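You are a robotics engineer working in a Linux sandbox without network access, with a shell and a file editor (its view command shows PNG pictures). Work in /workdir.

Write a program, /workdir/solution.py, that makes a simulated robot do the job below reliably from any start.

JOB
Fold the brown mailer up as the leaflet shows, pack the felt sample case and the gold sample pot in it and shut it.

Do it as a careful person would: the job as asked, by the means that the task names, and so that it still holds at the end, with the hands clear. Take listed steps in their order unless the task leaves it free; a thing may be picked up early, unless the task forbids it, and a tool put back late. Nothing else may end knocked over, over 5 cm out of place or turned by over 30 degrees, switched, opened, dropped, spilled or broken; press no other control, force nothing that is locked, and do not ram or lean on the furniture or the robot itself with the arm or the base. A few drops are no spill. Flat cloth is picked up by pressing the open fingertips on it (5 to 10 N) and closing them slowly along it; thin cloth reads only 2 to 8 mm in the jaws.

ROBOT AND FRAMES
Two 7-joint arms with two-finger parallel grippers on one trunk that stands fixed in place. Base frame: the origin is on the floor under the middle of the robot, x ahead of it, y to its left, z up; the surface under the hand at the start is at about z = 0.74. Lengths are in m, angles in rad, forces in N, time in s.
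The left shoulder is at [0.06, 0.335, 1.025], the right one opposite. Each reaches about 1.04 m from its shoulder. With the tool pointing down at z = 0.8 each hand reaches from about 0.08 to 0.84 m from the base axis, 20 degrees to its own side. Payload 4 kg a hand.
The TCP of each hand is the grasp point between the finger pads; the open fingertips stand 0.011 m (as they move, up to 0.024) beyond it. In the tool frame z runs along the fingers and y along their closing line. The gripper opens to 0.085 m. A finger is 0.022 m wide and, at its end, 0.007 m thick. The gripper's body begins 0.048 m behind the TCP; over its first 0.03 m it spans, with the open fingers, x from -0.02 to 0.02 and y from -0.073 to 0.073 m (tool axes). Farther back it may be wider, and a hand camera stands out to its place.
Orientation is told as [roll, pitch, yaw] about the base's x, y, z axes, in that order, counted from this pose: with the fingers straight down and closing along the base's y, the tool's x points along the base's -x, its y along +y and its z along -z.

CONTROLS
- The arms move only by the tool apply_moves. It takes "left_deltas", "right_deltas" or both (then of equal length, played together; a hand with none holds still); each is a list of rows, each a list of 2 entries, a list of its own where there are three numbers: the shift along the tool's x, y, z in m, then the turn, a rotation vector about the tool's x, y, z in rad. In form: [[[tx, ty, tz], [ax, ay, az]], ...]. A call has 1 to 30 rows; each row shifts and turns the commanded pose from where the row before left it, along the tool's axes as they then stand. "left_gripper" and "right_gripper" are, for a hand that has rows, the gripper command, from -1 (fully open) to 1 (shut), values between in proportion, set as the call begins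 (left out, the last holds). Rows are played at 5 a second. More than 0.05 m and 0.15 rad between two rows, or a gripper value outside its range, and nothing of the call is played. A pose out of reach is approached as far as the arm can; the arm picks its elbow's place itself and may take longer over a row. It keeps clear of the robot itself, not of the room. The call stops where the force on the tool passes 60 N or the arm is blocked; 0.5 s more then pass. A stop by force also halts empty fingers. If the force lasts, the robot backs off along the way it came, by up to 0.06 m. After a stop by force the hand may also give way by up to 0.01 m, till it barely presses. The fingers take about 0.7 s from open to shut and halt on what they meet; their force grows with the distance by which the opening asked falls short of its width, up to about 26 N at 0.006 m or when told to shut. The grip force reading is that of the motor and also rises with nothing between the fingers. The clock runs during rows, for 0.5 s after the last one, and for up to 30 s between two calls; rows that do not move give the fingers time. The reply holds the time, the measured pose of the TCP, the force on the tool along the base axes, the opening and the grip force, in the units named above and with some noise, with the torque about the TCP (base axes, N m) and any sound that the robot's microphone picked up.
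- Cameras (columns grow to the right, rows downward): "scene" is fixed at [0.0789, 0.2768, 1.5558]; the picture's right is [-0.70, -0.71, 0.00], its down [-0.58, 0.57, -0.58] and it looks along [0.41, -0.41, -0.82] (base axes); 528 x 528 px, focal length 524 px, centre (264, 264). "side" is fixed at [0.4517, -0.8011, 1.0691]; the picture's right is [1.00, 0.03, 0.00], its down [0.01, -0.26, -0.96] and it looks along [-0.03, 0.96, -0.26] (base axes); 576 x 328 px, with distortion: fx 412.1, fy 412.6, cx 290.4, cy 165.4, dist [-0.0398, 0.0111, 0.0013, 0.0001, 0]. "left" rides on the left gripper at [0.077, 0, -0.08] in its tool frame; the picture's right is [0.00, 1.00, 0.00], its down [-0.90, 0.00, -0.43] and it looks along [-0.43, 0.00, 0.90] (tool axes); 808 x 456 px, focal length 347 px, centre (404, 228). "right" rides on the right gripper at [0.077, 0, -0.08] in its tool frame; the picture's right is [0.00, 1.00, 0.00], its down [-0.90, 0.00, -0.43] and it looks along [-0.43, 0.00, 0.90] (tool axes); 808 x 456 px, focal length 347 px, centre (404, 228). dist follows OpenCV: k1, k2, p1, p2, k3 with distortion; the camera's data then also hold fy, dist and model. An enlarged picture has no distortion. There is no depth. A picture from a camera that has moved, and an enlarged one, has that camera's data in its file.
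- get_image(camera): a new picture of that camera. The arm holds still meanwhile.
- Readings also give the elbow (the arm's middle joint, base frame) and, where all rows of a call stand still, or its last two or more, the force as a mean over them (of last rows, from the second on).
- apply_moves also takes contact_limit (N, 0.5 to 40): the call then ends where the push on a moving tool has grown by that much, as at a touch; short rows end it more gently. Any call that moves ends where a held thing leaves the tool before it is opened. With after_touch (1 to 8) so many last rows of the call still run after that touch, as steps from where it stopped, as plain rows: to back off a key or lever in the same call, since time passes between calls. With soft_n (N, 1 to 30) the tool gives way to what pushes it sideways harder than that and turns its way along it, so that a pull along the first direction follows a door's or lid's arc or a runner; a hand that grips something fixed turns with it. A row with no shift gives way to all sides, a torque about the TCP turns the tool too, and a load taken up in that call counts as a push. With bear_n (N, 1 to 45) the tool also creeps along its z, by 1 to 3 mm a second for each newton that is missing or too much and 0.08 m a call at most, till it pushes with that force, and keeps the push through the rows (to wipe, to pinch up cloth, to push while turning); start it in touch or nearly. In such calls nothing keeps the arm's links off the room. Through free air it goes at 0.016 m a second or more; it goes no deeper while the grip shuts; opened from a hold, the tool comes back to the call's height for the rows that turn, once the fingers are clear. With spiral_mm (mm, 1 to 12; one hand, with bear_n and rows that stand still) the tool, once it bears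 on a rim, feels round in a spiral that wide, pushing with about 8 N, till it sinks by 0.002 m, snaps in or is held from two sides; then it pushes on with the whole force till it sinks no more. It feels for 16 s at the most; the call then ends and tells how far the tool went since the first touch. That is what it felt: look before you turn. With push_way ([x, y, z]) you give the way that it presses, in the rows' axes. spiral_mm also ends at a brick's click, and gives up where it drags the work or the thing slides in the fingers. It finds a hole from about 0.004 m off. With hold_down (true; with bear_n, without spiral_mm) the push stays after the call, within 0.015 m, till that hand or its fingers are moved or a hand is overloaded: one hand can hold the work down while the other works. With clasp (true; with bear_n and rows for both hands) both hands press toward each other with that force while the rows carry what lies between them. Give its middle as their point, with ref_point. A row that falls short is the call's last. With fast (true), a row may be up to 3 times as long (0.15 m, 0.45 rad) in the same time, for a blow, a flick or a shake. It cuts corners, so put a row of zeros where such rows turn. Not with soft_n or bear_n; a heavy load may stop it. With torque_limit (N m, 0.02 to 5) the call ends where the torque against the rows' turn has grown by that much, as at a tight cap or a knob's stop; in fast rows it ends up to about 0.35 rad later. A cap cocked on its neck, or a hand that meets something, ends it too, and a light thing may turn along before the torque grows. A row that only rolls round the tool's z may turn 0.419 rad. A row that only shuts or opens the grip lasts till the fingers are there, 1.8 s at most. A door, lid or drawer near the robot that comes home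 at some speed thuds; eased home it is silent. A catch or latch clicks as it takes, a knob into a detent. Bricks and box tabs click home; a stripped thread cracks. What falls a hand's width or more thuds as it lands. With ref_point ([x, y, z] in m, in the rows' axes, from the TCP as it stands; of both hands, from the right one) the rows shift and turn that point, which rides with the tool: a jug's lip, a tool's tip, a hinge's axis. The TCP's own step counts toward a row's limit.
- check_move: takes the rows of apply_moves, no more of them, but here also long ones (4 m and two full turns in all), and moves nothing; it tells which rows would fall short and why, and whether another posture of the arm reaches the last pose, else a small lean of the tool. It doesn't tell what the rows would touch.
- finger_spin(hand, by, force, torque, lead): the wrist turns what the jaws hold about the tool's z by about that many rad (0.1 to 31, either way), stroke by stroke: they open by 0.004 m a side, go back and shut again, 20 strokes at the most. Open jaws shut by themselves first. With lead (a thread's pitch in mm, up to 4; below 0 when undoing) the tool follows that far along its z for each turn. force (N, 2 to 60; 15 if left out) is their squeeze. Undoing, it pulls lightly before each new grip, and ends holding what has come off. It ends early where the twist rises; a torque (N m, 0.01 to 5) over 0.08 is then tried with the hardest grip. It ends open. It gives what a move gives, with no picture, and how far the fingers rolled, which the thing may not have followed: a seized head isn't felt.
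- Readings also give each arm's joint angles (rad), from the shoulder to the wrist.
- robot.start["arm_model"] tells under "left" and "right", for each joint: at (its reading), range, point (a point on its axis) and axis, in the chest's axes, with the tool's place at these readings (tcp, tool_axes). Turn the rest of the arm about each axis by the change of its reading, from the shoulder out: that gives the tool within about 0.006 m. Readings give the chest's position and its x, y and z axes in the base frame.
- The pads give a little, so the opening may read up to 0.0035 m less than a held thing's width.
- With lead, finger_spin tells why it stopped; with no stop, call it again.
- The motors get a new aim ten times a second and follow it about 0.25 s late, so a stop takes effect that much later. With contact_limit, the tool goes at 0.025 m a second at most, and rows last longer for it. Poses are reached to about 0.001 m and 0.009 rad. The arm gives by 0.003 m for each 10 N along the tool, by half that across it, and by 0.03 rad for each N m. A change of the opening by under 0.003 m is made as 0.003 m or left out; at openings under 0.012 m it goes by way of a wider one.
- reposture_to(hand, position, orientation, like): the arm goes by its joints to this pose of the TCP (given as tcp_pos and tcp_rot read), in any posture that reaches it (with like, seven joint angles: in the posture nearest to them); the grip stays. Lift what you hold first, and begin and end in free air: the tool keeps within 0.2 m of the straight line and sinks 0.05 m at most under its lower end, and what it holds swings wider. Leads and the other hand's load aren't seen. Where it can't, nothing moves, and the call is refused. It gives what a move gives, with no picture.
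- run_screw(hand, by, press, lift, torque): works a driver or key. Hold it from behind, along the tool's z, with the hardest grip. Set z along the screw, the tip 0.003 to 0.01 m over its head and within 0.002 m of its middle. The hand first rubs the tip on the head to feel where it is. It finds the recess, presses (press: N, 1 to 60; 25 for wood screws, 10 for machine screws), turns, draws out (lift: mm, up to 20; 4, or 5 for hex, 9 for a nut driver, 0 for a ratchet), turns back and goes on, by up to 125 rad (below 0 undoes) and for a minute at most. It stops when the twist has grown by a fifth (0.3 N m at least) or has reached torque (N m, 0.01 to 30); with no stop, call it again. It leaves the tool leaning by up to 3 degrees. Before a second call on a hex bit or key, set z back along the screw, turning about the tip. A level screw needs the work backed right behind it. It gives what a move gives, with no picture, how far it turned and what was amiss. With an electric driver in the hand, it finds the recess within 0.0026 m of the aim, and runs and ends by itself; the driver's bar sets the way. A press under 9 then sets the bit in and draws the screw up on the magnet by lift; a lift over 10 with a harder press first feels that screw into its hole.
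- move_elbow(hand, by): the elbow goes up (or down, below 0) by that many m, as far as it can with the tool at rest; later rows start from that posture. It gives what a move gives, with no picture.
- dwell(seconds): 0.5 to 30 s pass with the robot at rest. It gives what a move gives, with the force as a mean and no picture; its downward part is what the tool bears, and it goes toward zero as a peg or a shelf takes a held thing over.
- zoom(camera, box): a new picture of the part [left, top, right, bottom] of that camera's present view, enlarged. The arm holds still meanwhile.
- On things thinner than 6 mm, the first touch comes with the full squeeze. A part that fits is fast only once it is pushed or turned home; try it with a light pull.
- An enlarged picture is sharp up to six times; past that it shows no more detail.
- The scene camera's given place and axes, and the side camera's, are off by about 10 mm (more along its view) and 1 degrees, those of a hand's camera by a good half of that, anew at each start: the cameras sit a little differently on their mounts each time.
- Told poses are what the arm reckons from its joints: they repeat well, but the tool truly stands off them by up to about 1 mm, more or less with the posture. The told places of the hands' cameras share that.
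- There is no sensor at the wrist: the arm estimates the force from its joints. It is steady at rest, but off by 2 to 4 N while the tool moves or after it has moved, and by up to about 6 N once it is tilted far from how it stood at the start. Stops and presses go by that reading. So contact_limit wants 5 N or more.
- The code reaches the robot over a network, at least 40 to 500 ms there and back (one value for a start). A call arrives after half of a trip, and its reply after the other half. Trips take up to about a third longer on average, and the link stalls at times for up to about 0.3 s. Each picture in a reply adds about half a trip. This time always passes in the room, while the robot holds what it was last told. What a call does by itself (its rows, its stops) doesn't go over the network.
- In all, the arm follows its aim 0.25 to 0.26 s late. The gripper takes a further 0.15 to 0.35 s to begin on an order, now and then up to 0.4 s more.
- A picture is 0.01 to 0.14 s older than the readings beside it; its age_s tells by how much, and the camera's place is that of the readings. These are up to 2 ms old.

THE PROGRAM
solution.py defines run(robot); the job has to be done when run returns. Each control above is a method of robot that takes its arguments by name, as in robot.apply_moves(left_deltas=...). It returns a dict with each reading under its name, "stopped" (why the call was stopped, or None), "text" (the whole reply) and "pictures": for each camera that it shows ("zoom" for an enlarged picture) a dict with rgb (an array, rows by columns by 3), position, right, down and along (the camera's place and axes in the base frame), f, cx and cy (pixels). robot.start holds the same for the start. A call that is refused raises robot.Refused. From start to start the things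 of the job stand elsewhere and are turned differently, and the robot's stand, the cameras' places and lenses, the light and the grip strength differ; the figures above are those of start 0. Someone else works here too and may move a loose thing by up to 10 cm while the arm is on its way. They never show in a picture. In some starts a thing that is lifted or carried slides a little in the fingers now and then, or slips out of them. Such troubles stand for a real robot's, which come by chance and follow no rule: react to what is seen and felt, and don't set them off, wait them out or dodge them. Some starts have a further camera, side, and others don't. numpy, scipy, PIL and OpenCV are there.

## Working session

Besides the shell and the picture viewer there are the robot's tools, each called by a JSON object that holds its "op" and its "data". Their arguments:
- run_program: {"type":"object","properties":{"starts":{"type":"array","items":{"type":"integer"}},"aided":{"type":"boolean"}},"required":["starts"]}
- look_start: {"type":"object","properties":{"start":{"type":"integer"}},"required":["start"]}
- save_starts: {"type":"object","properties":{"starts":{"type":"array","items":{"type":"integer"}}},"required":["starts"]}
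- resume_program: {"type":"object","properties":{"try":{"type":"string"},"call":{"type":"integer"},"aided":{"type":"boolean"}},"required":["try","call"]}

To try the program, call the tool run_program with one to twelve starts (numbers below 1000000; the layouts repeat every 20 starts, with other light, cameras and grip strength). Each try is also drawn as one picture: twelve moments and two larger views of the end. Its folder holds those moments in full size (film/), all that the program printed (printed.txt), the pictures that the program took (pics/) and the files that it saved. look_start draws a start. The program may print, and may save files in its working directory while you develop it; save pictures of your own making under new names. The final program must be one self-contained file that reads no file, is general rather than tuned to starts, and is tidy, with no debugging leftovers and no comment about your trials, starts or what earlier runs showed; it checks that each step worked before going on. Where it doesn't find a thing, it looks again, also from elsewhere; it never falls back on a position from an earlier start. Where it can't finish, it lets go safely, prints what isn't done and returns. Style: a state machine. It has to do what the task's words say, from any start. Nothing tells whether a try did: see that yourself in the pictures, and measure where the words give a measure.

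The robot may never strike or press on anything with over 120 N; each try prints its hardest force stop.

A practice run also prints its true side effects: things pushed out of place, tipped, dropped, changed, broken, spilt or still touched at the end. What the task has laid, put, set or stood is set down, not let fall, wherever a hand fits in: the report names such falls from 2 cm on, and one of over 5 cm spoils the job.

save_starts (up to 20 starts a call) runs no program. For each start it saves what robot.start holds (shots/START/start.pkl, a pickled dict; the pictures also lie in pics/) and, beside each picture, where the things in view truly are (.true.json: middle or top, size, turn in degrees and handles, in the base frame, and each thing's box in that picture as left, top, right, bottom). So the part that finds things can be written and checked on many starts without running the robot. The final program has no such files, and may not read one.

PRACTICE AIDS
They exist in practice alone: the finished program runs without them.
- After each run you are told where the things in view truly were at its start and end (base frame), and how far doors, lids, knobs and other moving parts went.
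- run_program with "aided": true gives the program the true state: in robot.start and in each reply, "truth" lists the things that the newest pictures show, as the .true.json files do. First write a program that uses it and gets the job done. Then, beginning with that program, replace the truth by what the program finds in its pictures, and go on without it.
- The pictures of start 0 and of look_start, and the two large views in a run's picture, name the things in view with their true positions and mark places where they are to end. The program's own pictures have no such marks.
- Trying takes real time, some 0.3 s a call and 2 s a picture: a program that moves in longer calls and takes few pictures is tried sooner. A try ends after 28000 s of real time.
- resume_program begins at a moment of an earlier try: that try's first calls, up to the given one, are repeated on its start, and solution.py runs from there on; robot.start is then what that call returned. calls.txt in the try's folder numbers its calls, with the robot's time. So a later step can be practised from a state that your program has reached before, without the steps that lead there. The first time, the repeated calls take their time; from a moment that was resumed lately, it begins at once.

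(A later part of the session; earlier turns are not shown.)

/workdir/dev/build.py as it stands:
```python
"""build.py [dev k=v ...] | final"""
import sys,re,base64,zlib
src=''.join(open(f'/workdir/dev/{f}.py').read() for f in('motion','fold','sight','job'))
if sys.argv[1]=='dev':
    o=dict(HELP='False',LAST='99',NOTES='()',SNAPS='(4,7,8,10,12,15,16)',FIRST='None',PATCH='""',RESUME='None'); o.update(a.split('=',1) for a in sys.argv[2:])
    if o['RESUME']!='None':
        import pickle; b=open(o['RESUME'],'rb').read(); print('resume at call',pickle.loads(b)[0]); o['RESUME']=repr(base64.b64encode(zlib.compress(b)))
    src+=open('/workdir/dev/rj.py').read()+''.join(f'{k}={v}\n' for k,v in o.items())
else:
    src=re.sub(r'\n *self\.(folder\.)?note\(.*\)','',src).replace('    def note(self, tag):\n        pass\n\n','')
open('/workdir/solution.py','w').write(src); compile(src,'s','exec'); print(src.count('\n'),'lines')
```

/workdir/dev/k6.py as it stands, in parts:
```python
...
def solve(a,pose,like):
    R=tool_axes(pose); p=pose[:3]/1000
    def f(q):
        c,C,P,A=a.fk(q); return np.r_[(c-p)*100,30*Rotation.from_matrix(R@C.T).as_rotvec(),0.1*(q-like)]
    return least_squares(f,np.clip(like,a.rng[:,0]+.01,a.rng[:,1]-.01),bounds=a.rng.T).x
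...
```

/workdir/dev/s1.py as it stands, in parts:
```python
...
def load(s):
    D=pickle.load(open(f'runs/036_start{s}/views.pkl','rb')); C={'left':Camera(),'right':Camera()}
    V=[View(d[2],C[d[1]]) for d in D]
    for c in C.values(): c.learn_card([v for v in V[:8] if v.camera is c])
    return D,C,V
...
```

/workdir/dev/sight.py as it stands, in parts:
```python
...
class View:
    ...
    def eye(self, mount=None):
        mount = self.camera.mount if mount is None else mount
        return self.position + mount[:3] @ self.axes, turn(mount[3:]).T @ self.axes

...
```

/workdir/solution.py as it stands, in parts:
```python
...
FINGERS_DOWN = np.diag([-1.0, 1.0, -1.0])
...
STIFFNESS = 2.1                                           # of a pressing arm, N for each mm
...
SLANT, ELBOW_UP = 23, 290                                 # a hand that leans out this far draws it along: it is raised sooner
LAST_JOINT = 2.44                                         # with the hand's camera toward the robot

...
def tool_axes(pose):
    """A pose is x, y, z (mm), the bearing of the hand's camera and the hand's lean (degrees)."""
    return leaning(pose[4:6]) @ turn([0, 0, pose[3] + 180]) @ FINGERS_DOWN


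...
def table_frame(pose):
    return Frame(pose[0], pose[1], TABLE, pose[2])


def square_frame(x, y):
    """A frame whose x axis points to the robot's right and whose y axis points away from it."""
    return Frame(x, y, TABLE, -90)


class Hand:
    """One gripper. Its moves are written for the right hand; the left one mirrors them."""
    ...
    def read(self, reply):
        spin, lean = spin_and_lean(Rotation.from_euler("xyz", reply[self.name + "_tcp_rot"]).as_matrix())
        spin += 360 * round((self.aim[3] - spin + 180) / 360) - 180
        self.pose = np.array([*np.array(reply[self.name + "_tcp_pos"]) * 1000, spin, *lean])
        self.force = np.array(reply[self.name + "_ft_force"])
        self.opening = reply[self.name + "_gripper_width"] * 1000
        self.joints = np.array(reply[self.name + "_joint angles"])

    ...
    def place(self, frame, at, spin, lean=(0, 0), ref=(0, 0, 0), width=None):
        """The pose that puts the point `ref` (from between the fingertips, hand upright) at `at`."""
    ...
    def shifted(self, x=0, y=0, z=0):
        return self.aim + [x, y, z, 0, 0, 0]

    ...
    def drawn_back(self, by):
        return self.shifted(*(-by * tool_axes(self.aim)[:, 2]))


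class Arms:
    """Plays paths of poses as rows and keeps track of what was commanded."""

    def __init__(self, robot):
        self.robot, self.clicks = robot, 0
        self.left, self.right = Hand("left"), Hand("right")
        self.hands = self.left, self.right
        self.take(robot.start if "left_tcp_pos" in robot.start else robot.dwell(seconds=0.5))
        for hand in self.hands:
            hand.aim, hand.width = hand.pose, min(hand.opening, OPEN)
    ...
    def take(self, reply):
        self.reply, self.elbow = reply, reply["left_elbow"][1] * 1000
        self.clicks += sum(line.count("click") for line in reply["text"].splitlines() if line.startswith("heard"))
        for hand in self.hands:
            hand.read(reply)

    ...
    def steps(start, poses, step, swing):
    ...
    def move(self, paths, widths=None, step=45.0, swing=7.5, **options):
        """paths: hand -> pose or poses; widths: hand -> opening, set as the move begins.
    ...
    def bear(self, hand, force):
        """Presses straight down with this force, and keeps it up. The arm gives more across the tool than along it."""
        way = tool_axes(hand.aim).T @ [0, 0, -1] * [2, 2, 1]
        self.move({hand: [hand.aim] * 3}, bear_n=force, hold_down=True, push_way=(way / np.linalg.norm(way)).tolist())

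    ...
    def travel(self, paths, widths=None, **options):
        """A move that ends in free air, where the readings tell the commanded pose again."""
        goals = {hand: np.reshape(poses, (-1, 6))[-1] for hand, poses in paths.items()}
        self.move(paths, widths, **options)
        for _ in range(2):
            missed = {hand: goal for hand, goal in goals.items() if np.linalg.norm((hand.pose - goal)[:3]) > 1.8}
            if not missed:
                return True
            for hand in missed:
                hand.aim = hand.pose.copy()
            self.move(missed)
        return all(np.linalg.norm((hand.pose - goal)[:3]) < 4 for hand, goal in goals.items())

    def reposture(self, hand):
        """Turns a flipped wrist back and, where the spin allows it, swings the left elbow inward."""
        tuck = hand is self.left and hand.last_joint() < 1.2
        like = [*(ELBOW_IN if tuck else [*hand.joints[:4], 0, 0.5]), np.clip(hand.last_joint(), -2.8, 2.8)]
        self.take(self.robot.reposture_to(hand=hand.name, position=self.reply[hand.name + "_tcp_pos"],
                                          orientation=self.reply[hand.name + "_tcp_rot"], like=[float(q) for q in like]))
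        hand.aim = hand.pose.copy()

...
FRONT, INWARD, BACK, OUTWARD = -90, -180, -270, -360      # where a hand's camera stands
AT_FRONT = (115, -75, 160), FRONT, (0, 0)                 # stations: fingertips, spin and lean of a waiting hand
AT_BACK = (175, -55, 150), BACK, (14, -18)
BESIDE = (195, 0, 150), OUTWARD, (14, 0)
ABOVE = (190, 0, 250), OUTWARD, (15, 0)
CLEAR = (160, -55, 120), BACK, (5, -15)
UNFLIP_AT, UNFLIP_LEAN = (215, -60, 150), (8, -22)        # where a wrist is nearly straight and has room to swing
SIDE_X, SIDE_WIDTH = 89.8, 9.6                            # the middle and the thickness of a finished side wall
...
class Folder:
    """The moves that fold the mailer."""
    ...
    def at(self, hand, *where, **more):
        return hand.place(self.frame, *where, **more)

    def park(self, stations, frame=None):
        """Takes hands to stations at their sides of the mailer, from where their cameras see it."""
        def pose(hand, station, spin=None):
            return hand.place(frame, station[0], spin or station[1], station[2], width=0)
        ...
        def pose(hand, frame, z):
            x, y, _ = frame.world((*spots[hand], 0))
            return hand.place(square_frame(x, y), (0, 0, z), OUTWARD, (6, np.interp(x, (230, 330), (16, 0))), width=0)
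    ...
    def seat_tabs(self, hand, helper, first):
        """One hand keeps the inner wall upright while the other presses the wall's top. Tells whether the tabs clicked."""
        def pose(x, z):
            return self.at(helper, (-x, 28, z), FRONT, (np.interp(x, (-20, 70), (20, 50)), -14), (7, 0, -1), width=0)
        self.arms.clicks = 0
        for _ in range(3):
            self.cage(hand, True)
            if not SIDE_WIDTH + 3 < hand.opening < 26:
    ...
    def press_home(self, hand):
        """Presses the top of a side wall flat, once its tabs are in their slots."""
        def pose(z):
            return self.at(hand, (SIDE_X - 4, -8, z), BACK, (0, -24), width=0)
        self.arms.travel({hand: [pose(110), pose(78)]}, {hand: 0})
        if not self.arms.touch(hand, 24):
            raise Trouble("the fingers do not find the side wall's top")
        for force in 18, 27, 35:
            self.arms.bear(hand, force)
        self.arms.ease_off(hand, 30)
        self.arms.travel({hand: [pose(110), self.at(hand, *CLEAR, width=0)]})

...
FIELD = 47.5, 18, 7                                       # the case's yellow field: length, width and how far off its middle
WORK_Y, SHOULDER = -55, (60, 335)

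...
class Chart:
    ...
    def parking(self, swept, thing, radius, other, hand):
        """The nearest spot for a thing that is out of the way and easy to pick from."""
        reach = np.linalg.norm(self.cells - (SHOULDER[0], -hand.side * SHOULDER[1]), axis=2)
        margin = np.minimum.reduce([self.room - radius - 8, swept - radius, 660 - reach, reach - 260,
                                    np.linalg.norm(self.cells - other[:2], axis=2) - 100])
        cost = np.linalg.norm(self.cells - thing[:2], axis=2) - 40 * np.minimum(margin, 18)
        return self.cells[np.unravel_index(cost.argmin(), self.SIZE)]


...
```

```bash
cd /workdir; python - <<'E'
import pickle,glob,numpy as np
from scipy.spatial.transform import Rotation as R
np.set_printoptions(precision=1,suppress=True)
fs=sorted(glob.glob('shots/*/start.pkl'))
for f in fs[::4]:
  for side in ('right','left'):
    s=pickle.load(open(f,'rb')); m=s['arm_model'][side]
    P=np.array(m['point'])*1000; A=np.array(m['axis']); q=np.array(m['at'])
    def meet(i,k):
        M=np.zeros((3,3)); b=np.zeros(3)
        for n in (i,i+1,k): N=np.eye(3)-np.outer(A[n],A[n]); M+=N; b+=N@P[n]
        return np.linalg.solve(M,b)
    S,W=meet(0,2),meet(4,6); d=R.from_rotvec(A[3]*(m['range'][3][1]-q[3])).apply(W-P[3])+P[3]-S
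    print(f[6:9],side,np.array(s['chest position'])*1000,np.round(s['chest axes'][0],3).tolist(),'S',S,'wrist-tcp',np.linalg.norm(W-np.array(m['tcp'])*1000).round(1),'dmin',np.linalg.norm(d).round(1),m['range'][3])
E
```

```text
0/s right [   0.    -0.1 1024.8] [1.0, 0.0, 0.0] S [  55.3 -333.6    0. ] wrist-tcp 309.5 dmin 239.2 [0.03491, 2.53073]
0/s left [   0.    -0.1 1024.8] [1.0, 0.0, 0.0] S [ 59.6 335.8   0. ] wrist-tcp 309.5 dmin 240.4 [0.03491, 2.53073]
12/ right [   0.2   -0.  1024.7] [1.0, 0.0, 0.0] S [  56.8 -334.9    0. ] wrist-tcp 309.5 dmin 239.2 [0.03491, 2.53073]
12/ left [   0.2   -0.  1024.7] [1.0, 0.0, 0.0] S [ 59.8 335.9   0. ] wrist-tcp 309.5 dmin 240.8 [0.03491, 2.53073]
16/ right [  -0.1    0.1 1024.8] [1.0, 0.0, 0.0] S [  56.6 -334.8   -0. ] wrist-tcp 309.5 dmin 239.2 [0.03491, 2.53073]
16/ left [  -0.1    0.1 1024.8] [1.0, 0.0, 0.0] S [ 59.8 335.9  -0. ] wrist-tcp 309.5 dmin 240.4 [0.03491, 2.53073]
2/s right [  -0.1    0.  1024.9] [1.0, 0.0, 0.0] S [  60.3 -335.8   -0. ] wrist-tcp 309.5 dmin 240.6 [0.03491, 2.53073]
2/s left [  -0.1    0.  1024.9] [1.0, 0.0, 0.0] S [ 60.1 335.9   0. ] wrist-tcp 309.5 dmin 241.6 [0.03491, 2.53073]
6/s right [  -0.2   -0.  1024.6] [1.0, 0.0, 0.0] S [  55.8 -334.1   -0. ] wrist-tcp 309.5 dmin 239.2 [0.03491, 2.53073]
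6/s left [  -0.2   -0.  1024.6] [1.0, 0.0, 0.0] S [ 59.8 335.9   0. ] wrist-tcp 309.5 dmin 240.8 [0.03491, 2.53073]
```

```bash
cd /workdir; python - <<'E'
import sys; sys.path.insert(0,'dev'); from ed import *
sub('motion','''LAST_JOINT = 2.44 ''','''SHOULDER = np.array([60, 335, 1025])                      # the left one; the right one is opposite
WRIST, FOLDED_ARM = 309.5, 248                            # from the TCP to the wrist, and the least from there to the shoulder
LAST_JOINT = 2.44 ''')
sub('motion','''        return self.shifted(*(-by * tool_axes(self.aim)[:, 2]))
''','''        return self.shifted(*(-by * tool_axes(self.aim)[:, 2]))

    def shoulder(self):
        return SHOULDER * [1, -self.side, 1]

    def cramp(self, pose):
        """How much higher a pose has to be for the elbow not to bend past its end."""
        wrist = pose[:3] - WRIST * tool_axes(pose)[:, 2] - self.shoulder()
        if np.linalg.norm(wrist) >= FOLDED_ARM:
            return 0
        return np.sqrt(FOLDED_ARM ** 2 - wrist[:2] @ wrist[:2]) - wrist[2]
''')
sub('motion','''        """A move that ends in free air, where the readings tell the commanded pose again."""
        goals = {hand: np.reshape(poses, (-1, 6))[-1] for hand, poses in paths.items()}
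''','''        """A move that ends in free air, where the readings tell the commanded pose again."""
        paths = {hand: self.uncramped(hand, np.reshape(poses, (-1, 6))) for hand, poses in paths.items()}
        goals = {hand: poses[-1] for hand, poses in paths.items()}
''')
sub('motion','''    def reposture(self, hand):''','''    def uncramped(self, hand, poses):
        """The same way, but higher where it comes too near the shoulder."""
        path = np.array(self.steps(hand.aim, poses, 30, 7))
        rises = [hand.cramp(pose) for pose in path]
        return path + np.outer(rises, [0, 0, 1, 0, 0, 0]) if max(rises) > 3 else poses

    def reposture(self, hand):''')
sub('sight','WORK_Y, SHOULDER = -55, (60, 335)','WORK_Y = -55')
sub('sight','self.cells - (SHOULDER[0], -hand.side * SHOULDER[1])','self.cells - hand.shoulder()[:2]')
sub('fold','''        for force in 18, 27, 35:
            self.arms.bear(hand, force)
''','''        self.arms.move({hand: [hand.shifted(z=-20 / STIFFNESS)] * 2}, step=3)
''')
sub('fold','''        def pose(x, z):
            return self.at(hand, (x, -16 - 0.5 * (z - 24), z), BACK, (0, -26), width=SIDE_WIDTH)
        if self.clamper is hand:
            return
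        self.arms.travel({hand: [pose(130, 100), pose''','''        def pose(x, z, lean=-26):
            return self.at(hand, (x, -16 - 0.5 * (z - 24), z), BACK, (0, lean), width=SIDE_WIDTH)
        if self.clamper is hand:
            return
        self.arms.travel({hand: [pose(130, 100, -22), pose''')
E
python dev/build.py final; cp solution.py dev/final_v3.py; python - <<'E'
import numpy as np
from solution import *
h=Hand('right')
def d(p): return round(np.linalg.norm(p[:3]-WRIST*tool_axes(p)[:,2]-h.shoulder())), round(h.cramp(p))
for name,f in (('903',(430,-76,-88)),('917',(427,-80,-85)),('910',(434,-98,-111)),('nom',(440,-55,-90)),('near',(420,-65,-90)),('707',(355,-41,-90))):
    F=table_frame(f)
    P=lambda at,spin,lean,w=0: h.place(F,at,spin,lean,width=w)
    print(name,'old appr',d(P((130,-54,100),BACK,(0,-26))),'new',d(P((130,-54,100),BACK,(0,-22))),'over',d(P((89.8,-46.5,85),BACK,(0,-26))),'clamp',d(P((89.8,-16,24),BACK,(0,-26))),'AT_BACK',d(P(*AT_BACK)),'CLEAR',d(P(*CLEAR)),'BESIDE',d(P(*BESIDE)),'unflip',d(h.place(square_frame(max(f[0],450),f[1]),UNFLIP_AT,BACK,UNFLIP_LEAN,width=0)),
      'ear',d(P((160,-60,95),BACK,(8,-10))),d(P((110,-118,95),BACK,(6,-6))),d(P((94,-114,9),BACK,(6,-8))),'home',d(P((85.8,-8,78),BACK,(0,-24))),'roll',d(P((210,-12,130),BACK,(18,0))))
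# a mock robot that follows its rows exactly
class Mock:
    Refused=RuntimeError
    def __init__(s):
        s.P={k:(np.array(p),FINGERS_DOWN.copy()) for k,p in(('left',(.52,.16,1.)),('right',(.43,-.32,1.05)))}; s.start=s.rep(); s.rows=0
    def rep(s):
        r={'text':'','stopped':None,'left_elbow':[0,.2,1]}
        for k,(p,A) in s.P.items(): r.update({k+'_tcp_pos':p,k+'_tcp_rot':Rotation.from_matrix(A@FINGERS_DOWN.T).as_euler('xyz'),k+'_ft_force':[0,0,0],k+'_gripper_width':.085,k+'_joint angles':[0,0,0,1,0,1.2,2.44]})
        return r
    def apply_moves(s,**a):
        for k in s.P:
            p,A=s.P[k]; rows=a.get(k+'_deltas',[]); assert len(rows)<=30
            for t,r in rows:
                assert np.linalg.norm(t)<=.05 and (np.linalg.norm(r)<=.15 or (np.hypot(*r[:2])<1e-6 and abs(r[2])<.419)),(t,r)
                p=p+A@t; A=A@Rotation.from_rotvec(r).as_matrix(); s.rows+=1
                if k=='right': s.d=min(getattr(s,'d',999),np.linalg.norm(p*1000-WRIST*A[:,2]-h.shoulder()))
            s.P[k]=p,A
        return s.rep()
    def reposture_to(s,**a): return s.rep()
for f in (430,-76,-88),(434,-98,-111),(355,-41,-90):
    M=Mock(); A=Arms(M); Fo=Folder(A); Fo.frame=table_frame(f)
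    for st in AT_BACK,AT_FRONT,BESIDE,AT_BACK,ABOVE,AT_BACK: Fo.park({x:st for x in A.hands})
    print(f,M.rows,round(M.d),A.right.aim.round())
E
```

```text
1704 lines
903 old appr (242, 12) new (262, 0) over (263, 0) clamp (270, 0) AT_BACK (281, 0) CLEAR (290, 0) BESIDE (424, 0) unflip (267, 0) ear (297, 0) (284, 0) (253, 0) home (301, 0) roll (407, 0)
917 old appr (238, 19) new (260, 0) over (256, 0) clamp (264, 0) AT_BACK (290, 0) CLEAR (294, 0) BESIDE (435, 0) unflip (267, 0) ear (303, 0) (284, 0) (251, 0) home (296, 0) roll (419, 0)
910 old appr (261, 0) new (271, 0) over (293, 0) clamp (287, 0) AT_BACK (227, 27) CLEAR (259, 0) BESIDE (334, 0) unflip (268, 0) ear (249, 0) (276, 0) (255, 0) home (311, 0) roll (303, 0)
nom old appr (261, 0) new (280, 0) over (285, 0) clamp (292, 0) AT_BACK (283, 0) CLEAR (299, 0) BESIDE (424, 0) unflip (268, 0) ear (304, 0) (299, 0) (272, 0) home (321, 0) roll (404, 0)
near old appr (241, 13) new (260, 0) over (265, 0) clamp (270, 0) AT_BACK (267, 0) CLEAR (281, 0) BESIDE (407, 0) unflip (268, 0) ear (285, 0) (280, 0) (250, 0) home (300, 0) roll (386, 0)
707 old appr (222, 45) new (236, 21) over (249, 0) clamp (247, 8) AT_BACK (224, 30) CLEAR (243, 8) BESIDE (351, 0) unflip (270, 0) ear (240, 14) (249, 0) (220, 74) home (275, 0) roll (327, 0)
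(430, -76, -88) 207 281 [ 374. -259.  912. -358.  -18.  -15.]
(434, -98, -111) 211 248 [ 311. -244.  939. -381.  -22.   -7.]
(355, -41, -90) 214 248 [ 293. -222.  942. -360.  -18.  -14.]
```

{"op": "run_program", "data": {"starts": [1000,1002,1003,1006,1007,1010,1011,1012,1017,1018], "aided": false}}

```text
start 1000: the program ran to its end; ended at 946 s after 548 calls; force stops 0; side effects: none; picture: runs/069_start1000/film.png
truly, at the start (base frame, m): brown mailer middle [0.378, -0.091, 0.741], turned -81.0 degrees; felt sample case middle [0.473, 0.232, 0.748], turned 121.0 degrees; brown mailer inside top [0.382, -0.09, 0.743], turned -81.0 degrees; gold sample pot middle [0.528, -0.282, 0.748], turned -175.0 degrees; brown mailer left lid wing middle [0.53, 0.039, 0.741], turned to 0.0 degrees (shut 90.0, open 0.0); brown mailer left back ear middle [0.443, 0.036, 0.741], turned to 0.0 degrees (shut 90.0, open 0.0); brown mailer lid middle [0.546, -0.063, 0.741], turned to -0.0 degrees (shut 90.0, open 0.0); brown mailer tuck flap middle [0.626, -0.05, 0.741], turned to -0.0 degrees (shut 90.0, open 0.0); brown mailer left wall top middle [0.352, 0.063, 0.741], turned to 0.0 degrees (shut 90.0, open 0.0); brown mailer left inner wall middle [0.347, 0.094, 0.741], turned to 0.0 degrees (shut 90.0, open 0.0); brown mailer left outer wall middle [0.358, 0.03, 0.741], turned to -0.0 degrees (shut 90.0, open 0.0); brown mailer back wall middle [0.463, -0.077, 0.741], turned to -0.0 degrees (shut 90.0, open 0.0); mailer leaflet middle [0.8, -0.009, 0.873], turned -83.0 degrees; brown mailer right inner wall middle [0.409, -0.277, 0.741], turned to 0.0 degrees (shut 90.0, open 0.0); brown mailer right wall top middle [0.403, -0.245, 0.741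], turned to 0.0 degrees (shut 90.0, open 0.0); brown mailer right outer wall middle [0.398, -0.212, 0.741], turned to -0.0 degrees (shut 90.0, open 0.0)
truly, at the end (base frame, m): brown mailer middle [0.459, -0.053, 0.741], turned -90.0 degrees; felt sample case middle [0.394, 0.145, 0.748], turned 42.0 degrees; brown mailer inside top [0.463, -0.053, 0.743], turned -90.0 degrees; gold sample pot middle [0.621, -0.299, 0.748], turned -173.0 degrees; brown mailer left lid wing middle [0.518, 0.051, 0.856], turned to -1.4 degrees (shut 90.0, open 0.0); brown mailer right lid wing middle [0.517, -0.156, 0.856], turned to 1.1 degrees (shut 90.0, open 0.0); brown mailer left wall top middle [0.458, 0.037, 0.801], turned to 86.8 degrees (shut 90.0, open 0.0); brown mailer tuck flap middle [0.518, -0.053, 0.936], turned to 3.9 degrees (shut 90.0, open 0.0); brown mailer right wall top middle [0.459, -0.143, 0.8], turned to 92.9 degrees (shut 90.0, open 0.0); brown mailer left front ear middle [0.426, 0.037, 0.77], turned to 89.5 degrees (shut 90.0, open 0.0); brown mailer right front ear middle [0.427, -0.143, 0.77], turned to 89.5 degrees (shut 90.0, open 0.0); brown mailer left outer wall middle [0.458, 0.041, 0.771], turned to 89.5 degrees (shut 90.0, open 0.0); brown mailer right outer wall middle [0.459, -0.146, 0.771], turned to 89.5 degrees (shut 90.0, open 0.0); brown mailer left inner wall middle [0.458, 0.033, 0.772], turned to 92.5 degrees (shut 90.0, open 0.0); brown mailer right inner wall middle [0.459, -0.139, 0.771], turned to 86.4 degrees (shut 90.0, open 0.0); brown mailer lid middle [0.517, -0.053, 0.855], turned to -0.9 degrees (shut 90.0, open 0.0)
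truly, parts that move: brown mailer left lid wing turns from 90 (shut) to 0 (open) degrees: 0 at the start, -1.5 to 0.1 on the way, -1.4 at the end; brown mailer left back ear turns from 90 (shut) to 0 (open) degrees: 0 at the start, -72.5 to 133.8 on the way, 89.5 at the end; brown mailer lid turns from 90 (shut) to 0 (open) degrees: -0 at the start, -1.6 to 6.4 on the way, -0.9 at the end; brown mailer tuck flap turns from 90 (shut) to 0 (open) degrees: -0 at the start, -27.5 to 77.4 on the way, 3.9 at the end; brown mailer left wall top turns from 90 (shut) to 0 (open) degrees: 0 at the start, -3.6 to 98.1 on the way, 86.8 at the end; brown mailer left inner wall turns from 90 (shut) to 0 (open) degrees: 0 at the start, -12.8 to 108.2 on the way, 92.5 at the end; brown mailer left outer wall turns from 90 (shut) to 0 (open) degrees: -0 at the start, -1.6 to 90.4 on the way, 89.5 at the end; brown mailer back wall turns from 90 (shut) to 0 (open) degrees: -0 at the start, -0 to 162.2 on the way, 89.3 at the end
Trouble at 'pack the felt sample case': the felt sample case is not in the fingers
Trouble at 'pack the felt sample case': the felt sample case is not in sight
Trouble at 'pack the felt sample case': the felt sample case is not in sight
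Trouble at 'pack the felt sample case': the felt sample case is not in sight
Trouble at 'pack the felt sample case': the felt sample case is not in sight
Not done: pack the felt sample case, pack the gold sample pot, stand the lid up, fold the wings in, bend the tuck flap, shut the lid.

start 1002: the program ran to its end; ended at 896 s after 581 calls; force stops 1, the hardest at 60 N; side effects: none; picture: runs/069_start1002/film.png
truly, at the start (base frame, m): brown mailer middle [0.383, 0.05, 0.741], turned -116.0 degrees; felt sample case middle [0.542, 0.289, 0.748], turned 125.0 degrees; brown mailer inside top [0.387, 0.048, 0.743], turned -116.0 degrees; gold sample pot middle [0.633, -0.182, 0.748], turned 118.0 degrees; brown mailer left inner wall middle [0.465, 0.22, 0.741], turned to 0.0 degrees (shut 90.0, open 0.0); brown mailer right back ear middle [0.41, -0.09, 0.741], turned to 0.0 degrees (shut 90.0, open 0.0); brown mailer right lid wing middle [0.493, -0.117, 0.741], turned to 0.0 degrees (shut 90.0, open 0.0); brown mailer left wall top middle [0.451, 0.191, 0.741], turned to 0.0 degrees (shut 90.0, open 0.0); brown mailer right wall top middle [0.316, -0.09, 0.741], turned to 0.0 degrees (shut 90.0, open 0.0); brown mailer right inner wall middle [0.302, -0.12, 0.741], turned to 0.0 degrees (shut 90.0, open 0.0); brown mailer right outer wall middle [0.33, -0.061, 0.741], turned to -0.0 degrees (shut 90.0, open 0.0); brown mailer left outer wall middle [0.436, 0.161, 0.741], turned to -0.0 degrees (shut 90.0, open 0.0); brown mailer lid middle [0.537, -0.024, 0.741], turned to -0.0 degrees (shut 90.0, open 0.0); brown mailer back wall middle [0.461, 0.013, 0.741], turned to -0.0 degrees (shut 90.0, open 0.0); brown mailer left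 back ear middle [0.509, 0.117, 0.741], turned to 0.0 degrees (shut 90.0, open 0.0); brown mailer left front ear middle [0.357, 0.19, 0.741], turned to -0.0 degrees (shut 90.0, open 0.0)
truly, at the end (base frame, m): brown mailer middle [0.445, -0.052, 0.741], turned -92.0 degrees; felt sample case middle [0.448, -0.024, 0.751], turned 18.0 degrees; brown mailer inside top [0.449, -0.052, 0.743], turned -92.0 degrees; gold sample pot middle [0.445, -0.09, 0.751], turned 139.0 degrees; brown mailer left wall top middle [0.447, 0.038, 0.801], turned to 88.6 degrees (shut 90.0, open 0.0); brown mailer right wall top middle [0.442, -0.142, 0.801], turned to 88.5 degrees (shut 90.0, open 0.0); brown mailer left lid wing middle [0.448, 0.029, 0.777], turned to 91.8 degrees (shut 90.0, open 0.0); brown mailer left outer wall middle [0.448, 0.042, 0.771], turned to 89.5 degrees (shut 90.0, open 0.0); brown mailer right lid wing middle [0.443, -0.134, 0.777], turned to 90.3 degrees (shut 90.0, open 0.0); brown mailer right outer wall middle [0.442, -0.145, 0.771], turned to 89.5 degrees (shut 90.0, open 0.0); brown mailer left inner wall middle [0.447, 0.035, 0.772], turned to 90.7 degrees (shut 90.0, open 0.0); brown mailer right inner wall middle [0.442, -0.138, 0.772], turned to 90.8 degrees (shut 90.0, open 0.0); brown mailer left back ear middle [0.478, 0.037, 0.769], turned to 89.5 degrees (shut 90.0, open 0.0); brown mailer left front ear middle [0.415, 0.039, 0.77], turned to 89.5 degrees (shut 90.0, open 0.0); brown mailer right front ear middle [0.41, -0.141, 0.77], turned to 89.5 degrees (shut 90.0, open 0.0); brown mailer right back ear middle [0.473, -0.143, 0.769], turned to 89.5 degrees (shut 90.0, open 0.0)
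truly, parts that move: brown mailer left inner wall turns from 90 (shut) to 0 (open) degrees: 0 at the start, -12.4 to 108.8 on the way, 90.7 at the end; brown mailer right back ear turns from 90 (shut) to 0 (open) degrees: 0 at the start, -67.8 to 131.2 on the way, 89.5 at the end; brown mailer right lid wing turns from 90 (shut) to 0 (open) degrees: 0 at the start, 0 to 172 on the way, 90.3 at the end; brown mailer left wall top turns from 90 (shut) to 0 (open) degrees: 0 at the start, -3.6 to 98.1 on the way, 88.6 at the end; brown mailer right wall top turns from 90 (shut) to 0 (open) degrees: 0 at the start, -3.3 to 94.1 on the way, 88.5 at the end; brown mailer right inner wall turns from 90 (shut) to 0 (open) degrees: 0 at the start, -13.6 to 119.9 on the way, 90.8 at the end; brown mailer right outer wall turns from 90 (shut) to 0 (open) degrees: -0 at the start, -0.1 to 91.2 on the way, 89.5 at the end; brown mailer left outer wall turns from 90 (shut) to 0 (open) degrees: -0 at the start, -0.9 to 90.5 on the way, 89.5 at the end
Trouble at 'roll the right wall in': stopped in row 7 (left hand): the force on the tool passed its limit at 60 N (the readings are from after the stop); the commanded pose is now the measured one
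Trouble at 'fold the left ears in': it found no way there; nothing moved
Done: the mailer is folded, packed and shut.

start 1003: the program ran to its end; ended at 803 s after 529 calls; force stops 0; side effects: none; picture: runs/069_start1003/film.png
truly, at the start (base frame, m): brown mailer middle [0.463, 0.006, 0.741], turned -63.0 degrees; felt sample case middle [0.538, 0.293, 0.748], turned -128.0 degrees; brown mailer inside top [0.466, 0.008, 0.743], turned -63.0 degrees; gold sample pot middle [0.429, -0.277, 0.748], turned 36.0 degrees; brown mailer right inner wall middle [0.547, -0.162, 0.741], turned to 0.0 degrees (shut 90.0, open 0.0); brown mailer right wall top middle [0.532, -0.133, 0.741], turned to 0.0 degrees (shut 90.0, open 0.0); brown mailer right outer wall middle [0.518, -0.104, 0.741], turned to -0.0 degrees (shut 90.0, open 0.0); brown mailer right front ear middle [0.438, -0.134, 0.741], turned to -0.0 degrees (shut 90.0, open 0.0); brown mailer right back ear middle [0.59, -0.059, 0.741], turned to 0.0 degrees (shut 90.0, open 0.0); brown mailer left inner wall middle [0.379, 0.175, 0.741], turned to 0.0 degrees (shut 90.0, open 0.0); brown mailer left wall top middle [0.393, 0.146, 0.741], turned to 0.0 degrees (shut 90.0, open 0.0); brown mailer left outer wall middle [0.408, 0.117, 0.741], turned to -0.0 degrees (shut 90.0, open 0.0); brown mailer left back ear middle [0.487, 0.147, 0.741], turned to 0.0 degrees (shut 90.0, open 0.0); brown mailer left front ear middle [0.336, 0.071, 0.741], turned to -0.0 degrees (shut 90.0, open 0.0); brown mailer left lid wing middle [0.57, 0.176, 0.741], turned to 0.0 degrees (shut 90.0, open 0.0); brown mailer right lid wing middle [0.662, -0.01, 0.741], turned to 0.0 degrees (shut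 90.0, open 0.0)
truly, at the end (base frame, m): brown mailer middle [0.444, -0.056, 0.741], turned -90.0 degrees; felt sample case middle [0.446, -0.028, 0.751], turned -160.0 degrees; brown mailer inside top [0.448, -0.057, 0.743], turned -90.0 degrees; gold sample pot middle [0.445, -0.093, 0.751], turned 74.0 degrees; brown mailer left wall top middle [0.445, 0.034, 0.801], turned to 88.8 degrees (shut 90.0, open 0.0); brown mailer right wall top middle [0.444, -0.147, 0.801], turned to 85.7 degrees (shut 90.0, open 0.0); brown mailer left lid wing middle [0.445, 0.025, 0.777], turned to 92.5 degrees (shut 90.0, open 0.0); brown mailer left outer wall middle [0.445, 0.037, 0.771], turned to 89.5 degrees (shut 90.0, open 0.0); brown mailer right lid wing middle [0.444, -0.138, 0.777], turned to 90.2 degrees (shut 90.0, open 0.0); brown mailer right outer wall middle [0.443, -0.15, 0.771], turned to 89.5 degrees (shut 90.0, open 0.0); brown mailer left inner wall middle [0.445, 0.03, 0.772], turned to 90.5 degrees (shut 90.0, open 0.0); brown mailer right inner wall middle [0.444, -0.143, 0.772], turned to 93.6 degrees (shut 90.0, open 0.0); brown mailer left back ear middle [0.476, 0.033, 0.769], turned to 89.5 degrees (shut 90.0, open 0.0); brown mailer left front ear middle [0.413, 0.034, 0.77], turned to 89.5 degrees (shut 90.0, open 0.0); brown mailer right front ear middle [0.412, -0.146, 0.77], turned to 89.5 degrees (shut 90.0, open 0.0); brown mailer right back ear middle [0.474, -0.147, 0.769], turned to 89.5 degrees (shut 90.0, open 0.0)
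truly, parts that move: brown mailer right inner wall turns from 90 (shut) to 0 (open) degrees: 0 at the start, -13.7 to 120 on the way, 93.6 at the end; brown mailer right wall top turns from 90 (shut) to 0 (open) degrees: 0 at the start, -3.4 to 89 on the way, 85.7 at the end; brown mailer right outer wall turns from 90 (shut) to 0 (open) degrees: -0 at the start, -0.1 to 92.1 on the way, 89.5 at the end; brown mailer right front ear turns from 90 (shut) to 0 (open) degrees: -0 at the start, -78.8 to 139.2 on the way, 89.5 at the end; brown mailer right back ear turns from 90 (shut) to 0 (open) degrees: 0 at the start, -69.4 to 129.7 on the way, 89.5 at the end; brown mailer left inner wall turns from 90 (shut) to 0 (open) degrees: 0 at the start, -13.1 to 109.3 on the way, 90.5 at the end; brown mailer left wall top turns from 90 (shut) to 0 (open) degrees: 0 at the start, -3.6 to 97.9 on the way, 88.8 at the end; brown mailer left outer wall turns from 90 (shut) to 0 (open) degrees: -0 at the start, -0.7 to 90.5 on the way, 89.5 at the end
Done: the mailer is folded, packed and shut.

start 1006: the program ran to its end; ended at 1010 s after 669 calls; force stops 0; side effects: none; picture: runs/069_start1006/film.png
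truly, at the start (base frame, m): brown mailer middle [0.371, -0.069, 0.741], turned -55.0 degrees; felt sample case middle [0.435, 0.228, 0.748], turned -68.0 degrees; brown mailer inside top [0.374, -0.067, 0.743], turned -55.0 degrees; gold sample pot middle [0.605, -0.263, 0.748], turned -4.0 degrees; brown mailer right inner wall middle [0.478, -0.224, 0.741], turned to 0.0 degrees (shut 90.0, open 0.0); brown mailer right wall top middle [0.459, -0.198, 0.741], turned to 0.0 degrees (shut 90.0, open 0.0); brown mailer right outer wall middle [0.441, -0.171, 0.741], turned to -0.0 degrees (shut 90.0, open 0.0); brown mailer right back ear middle [0.506, -0.116, 0.741], turned to 0.0 degrees (shut 90.0, open 0.0); brown mailer left lid wing middle [0.453, 0.113, 0.741], turned to 0.0 degrees (shut 90.0, open 0.0); brown mailer right front ear middle [0.366, -0.212, 0.741], turned to -0.0 degrees (shut 90.0, open 0.0); brown mailer left back ear middle [0.375, 0.073, 0.741], turned to 0.0 degrees (shut 90.0, open 0.0); brown mailer lid middle [0.511, 0.027, 0.741], turned to -0.0 degrees (shut 90.0, open 0.0); brown mailer right lid wing middle [0.571, -0.057, 0.741], turned to 0.0 degrees (shut 90.0, open 0.0); brown mailer tuck flap middle [0.578, 0.073, 0.741], turned to -0.0 degrees (shut 90.0, open 0.0); brown mailer left wall top middle [0.282, 0.059, 0.741], turned to 0.0 degrees (shut 90.0, open 0.0); brown mailer back wall middle [0.442, -0.02, 0.741], turned to -0.0 degrees (shut 90.0, open 0.0)
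truly, at the end (base frame, m): brown mailer middle [0.443, -0.055, 0.741], turned -90.0 degrees; felt sample case middle [0.445, -0.026, 0.751], turned -160.0 degrees; brown mailer inside top [0.447, -0.055, 0.743], turned -90.0 degrees; gold sample pot middle [0.445, -0.091, 0.751], turned 30.0 degrees; brown mailer left wall top middle [0.443, 0.036, 0.801], turned to 88.6 degrees (shut 90.0, open 0.0); brown mailer right wall top middle [0.444, -0.145, 0.8], turned to 91.4 degrees (shut 90.0, open 0.0); brown mailer left outer wall middle [0.443, 0.039, 0.771], turned to 89.5 degrees (shut 90.0, open 0.0); brown mailer left lid wing middle [0.443, 0.026, 0.777], turned to 92.9 degrees (shut 90.0, open 0.0); brown mailer right outer wall middle [0.444, -0.148, 0.771], turned to 89.5 degrees (shut 90.0, open 0.0); brown mailer right lid wing middle [0.444, -0.136, 0.776], turned to 90.5 degrees (shut 90.0, open 0.0); brown mailer left inner wall middle [0.443, 0.032, 0.772], turned to 90.7 degrees (shut 90.0, open 0.0); brown mailer right inner wall middle [0.444, -0.141, 0.771], turned to 87.9 degrees (shut 90.0, open 0.0); brown mailer left back ear middle [0.474, 0.036, 0.769], turned to 89.5 degrees (shut 90.0, open 0.0); brown mailer left front ear middle [0.411, 0.035, 0.77], turned to 89.5 degrees (shut 90.0, open 0.0); brown mailer right front ear middle [0.412, -0.145, 0.77], turned to 89.5 degrees (shut 90.0, open 0.0); brown mailer right back ear middle [0.475, -0.144, 0.769], turned to 89.5 degrees (shut 90.0, open 0.0)
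truly, parts that move: brown mailer right inner wall turns from 90 (shut) to 0 (open) degrees: 0 at the start, -13.9 to 118.6 on the way, 87.9 at the end; brown mailer right wall top turns from 90 (shut) to 0 (open) degrees: 0 at the start, -3.3 to 95 on the way, 91.4 at the end; brown mailer right outer wall turns from 90 (shut) to 0 (open) degrees: -0 at the start, -0.1 to 91.3 on the way, 89.5 at the end; brown mailer right back ear turns from 90 (shut) to 0 (open) degrees: 0 at the start, -64.3 to 128.4 on the way, 89.5 at the end; brown mailer left lid wing turns from 90 (shut) to 0 (open) degrees: 0 at the start, -1.4 to 172 on the way, 92.9 at the end; brown mailer right front ear turns from 90 (shut) to 0 (open) degrees: -0 at the start, -78.5 to 140.2 on the way, 89.5 at the end; brown mailer left back ear turns from 90 (shut) to 0 (open) degrees: 0 at the start, -64.3 to 133.1 on the way, 89.5 at the end; brown mailer lid turns from 90 (shut) to 0 (open) degrees: -0 at the start, -24.1 to 91.2 on the way, 91.2 at the end
Done: the mailer is folded, packed and shut.

start 1007: the program ran to its end; ended at 1015 s after 540 calls; force stops 0; side effects: none; picture: runs/069_start1007/film.png
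truly, at the start (base frame, m): brown mailer middle [0.355, -0.041, 0.741], turned -76.0 degrees; felt sample case middle [0.427, 0.255, 0.748], turned 10.0 degrees; brown mailer inside top [0.359, -0.04, 0.743], turned -76.0 degrees; gold sample pot middle [0.643, -0.227, 0.748], turned -121.0 degrees; brown mailer left lid wing middle [0.497, 0.1, 0.741], turned to 0.0 degrees (shut 90.0, open 0.0); brown mailer left back ear middle [0.41, 0.09, 0.741], turned to 0.0 degrees (shut 90.0, open 0.0); brown mailer lid middle [0.521, -0.001, 0.741], turned to -0.0 degrees (shut 90.0, open 0.0); brown mailer tuck flap middle [0.599, 0.018, 0.741], turned to -0.0 degrees (shut 90.0, open 0.0); brown mailer back wall middle [0.439, -0.021, 0.741], turned to -0.0 degrees (shut 90.0, open 0.0); brown mailer left wall top middle [0.318, 0.11, 0.741], turned to 0.0 degrees (shut 90.0, open 0.0); brown mailer left inner wall middle [0.311, 0.142, 0.741], turned to 0.0 degrees (shut 90.0, open 0.0); brown mailer left outer wall middle [0.326, 0.078, 0.741], turned to -0.0 degrees (shut 90.0, open 0.0); brown mailer right wall top middle [0.392, -0.193, 0.741], turned to 0.0 degrees (shut 90.0, open 0.0); brown mailer right outer wall middle [0.384, -0.161, 0.741], turned to -0.0 degrees (shut 90.0, open 0.0); brown mailer right inner wall middle [0.399, -0.224, 0.741], turned to 0.0 degrees (shut 90.0, open 0.0); brown mailer right back ear middle [0.464, -0.133, 0.741], turned to 0.0 degrees (shut 90.0, open 0.0)
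truly, at the end (base frame, m): brown mailer middle [0.451, -0.056, 0.741], turned -92.0 degrees; felt sample case middle [0.451, -0.028, 0.751], turned 18.0 degrees; brown mailer inside top [0.455, -0.056, 0.743], turned -92.0 degrees; gold sample pot middle [0.451, -0.095, 0.751], turned -130.0 degrees; brown mailer left wall top middle [0.453, 0.034, 0.801], turned to 88.6 degrees (shut 90.0, open 0.0); brown mailer right wall top middle [0.448, -0.146, 0.8], turned to 90.7 degrees (shut 90.0, open 0.0); brown mailer left outer wall middle [0.453, 0.037, 0.771], turned to 89.5 degrees (shut 90.0, open 0.0); brown mailer right outer wall middle [0.448, -0.15, 0.771], turned to 89.5 degrees (shut 90.0, open 0.0); brown mailer right lid wing middle [0.449, -0.138, 0.776], turned to 91.2 degrees (shut 90.0, open 0.0); brown mailer left lid wing middle [0.453, 0.024, 0.777], turned to 94.6 degrees (shut 90.0, open 0.0); brown mailer left inner wall middle [0.453, 0.03, 0.772], turned to 90.7 degrees (shut 90.0, open 0.0); brown mailer right inner wall middle [0.448, -0.143, 0.771], turned to 88.6 degrees (shut 90.0, open 0.0); brown mailer left back ear middle [0.484, 0.033, 0.769], turned to 89.5 degrees (shut 90.0, open 0.0); brown mailer right front ear middle [0.416, -0.145, 0.77], turned to 89.5 degrees (shut 90.0, open 0.0); brown mailer right back ear middle [0.479, -0.147, 0.769], turned to 89.5 degrees (shut 90.0, open 0.0); brown mailer left front ear middle [0.421, 0.035, 0.77], turned to 89.5 degrees (shut 90.0, open 0.0)
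truly, parts that move: brown mailer left lid wing turns from 90 (shut) to 0 (open) degrees: 0 at the start, -1.4 to 172 on the way, 94.6 at the end; brown mailer left back ear turns from 90 (shut) to 0 (open) degrees: 0 at the start, -78.5 to 134.3 on the way, 89.5 at the end; brown mailer lid turns from 90 (shut) to 0 (open) degrees: -0 at the start, -24.5 to 91.2 on the way, 91.2 at the end; brown mailer tuck flap turns from 90 (shut) to 0 (open) degrees: -0 at the start, -27.6 to 119.4 on the way, 88.3 at the end; brown mailer back wall turns from 90 (shut) to 0 (open) degrees: -0 at the start, -0 to 163 on the way, 91.2 at the end; brown mailer left wall top turns from 90 (shut) to 0 (open) degrees: 0 at the start, -3.6 to 98 on the way, 88.6 at the end; brown mailer left inner wall turns from 90 (shut) to 0 (open) degrees: 0 at the start, -11.8 to 108.8 on the way, 90.7 at the end; brown mailer left outer wall turns from 90 (shut) to 0 (open) degrees: -0 at the start, -1.1 to 90.5 on the way, 89.5 at the end
Done: the mailer is folded, packed and shut.

start 1010: the program ran to its end; ended at 891 s after 606 calls; force stops 0; side effects: none; picture: runs/069_start1010/film.png
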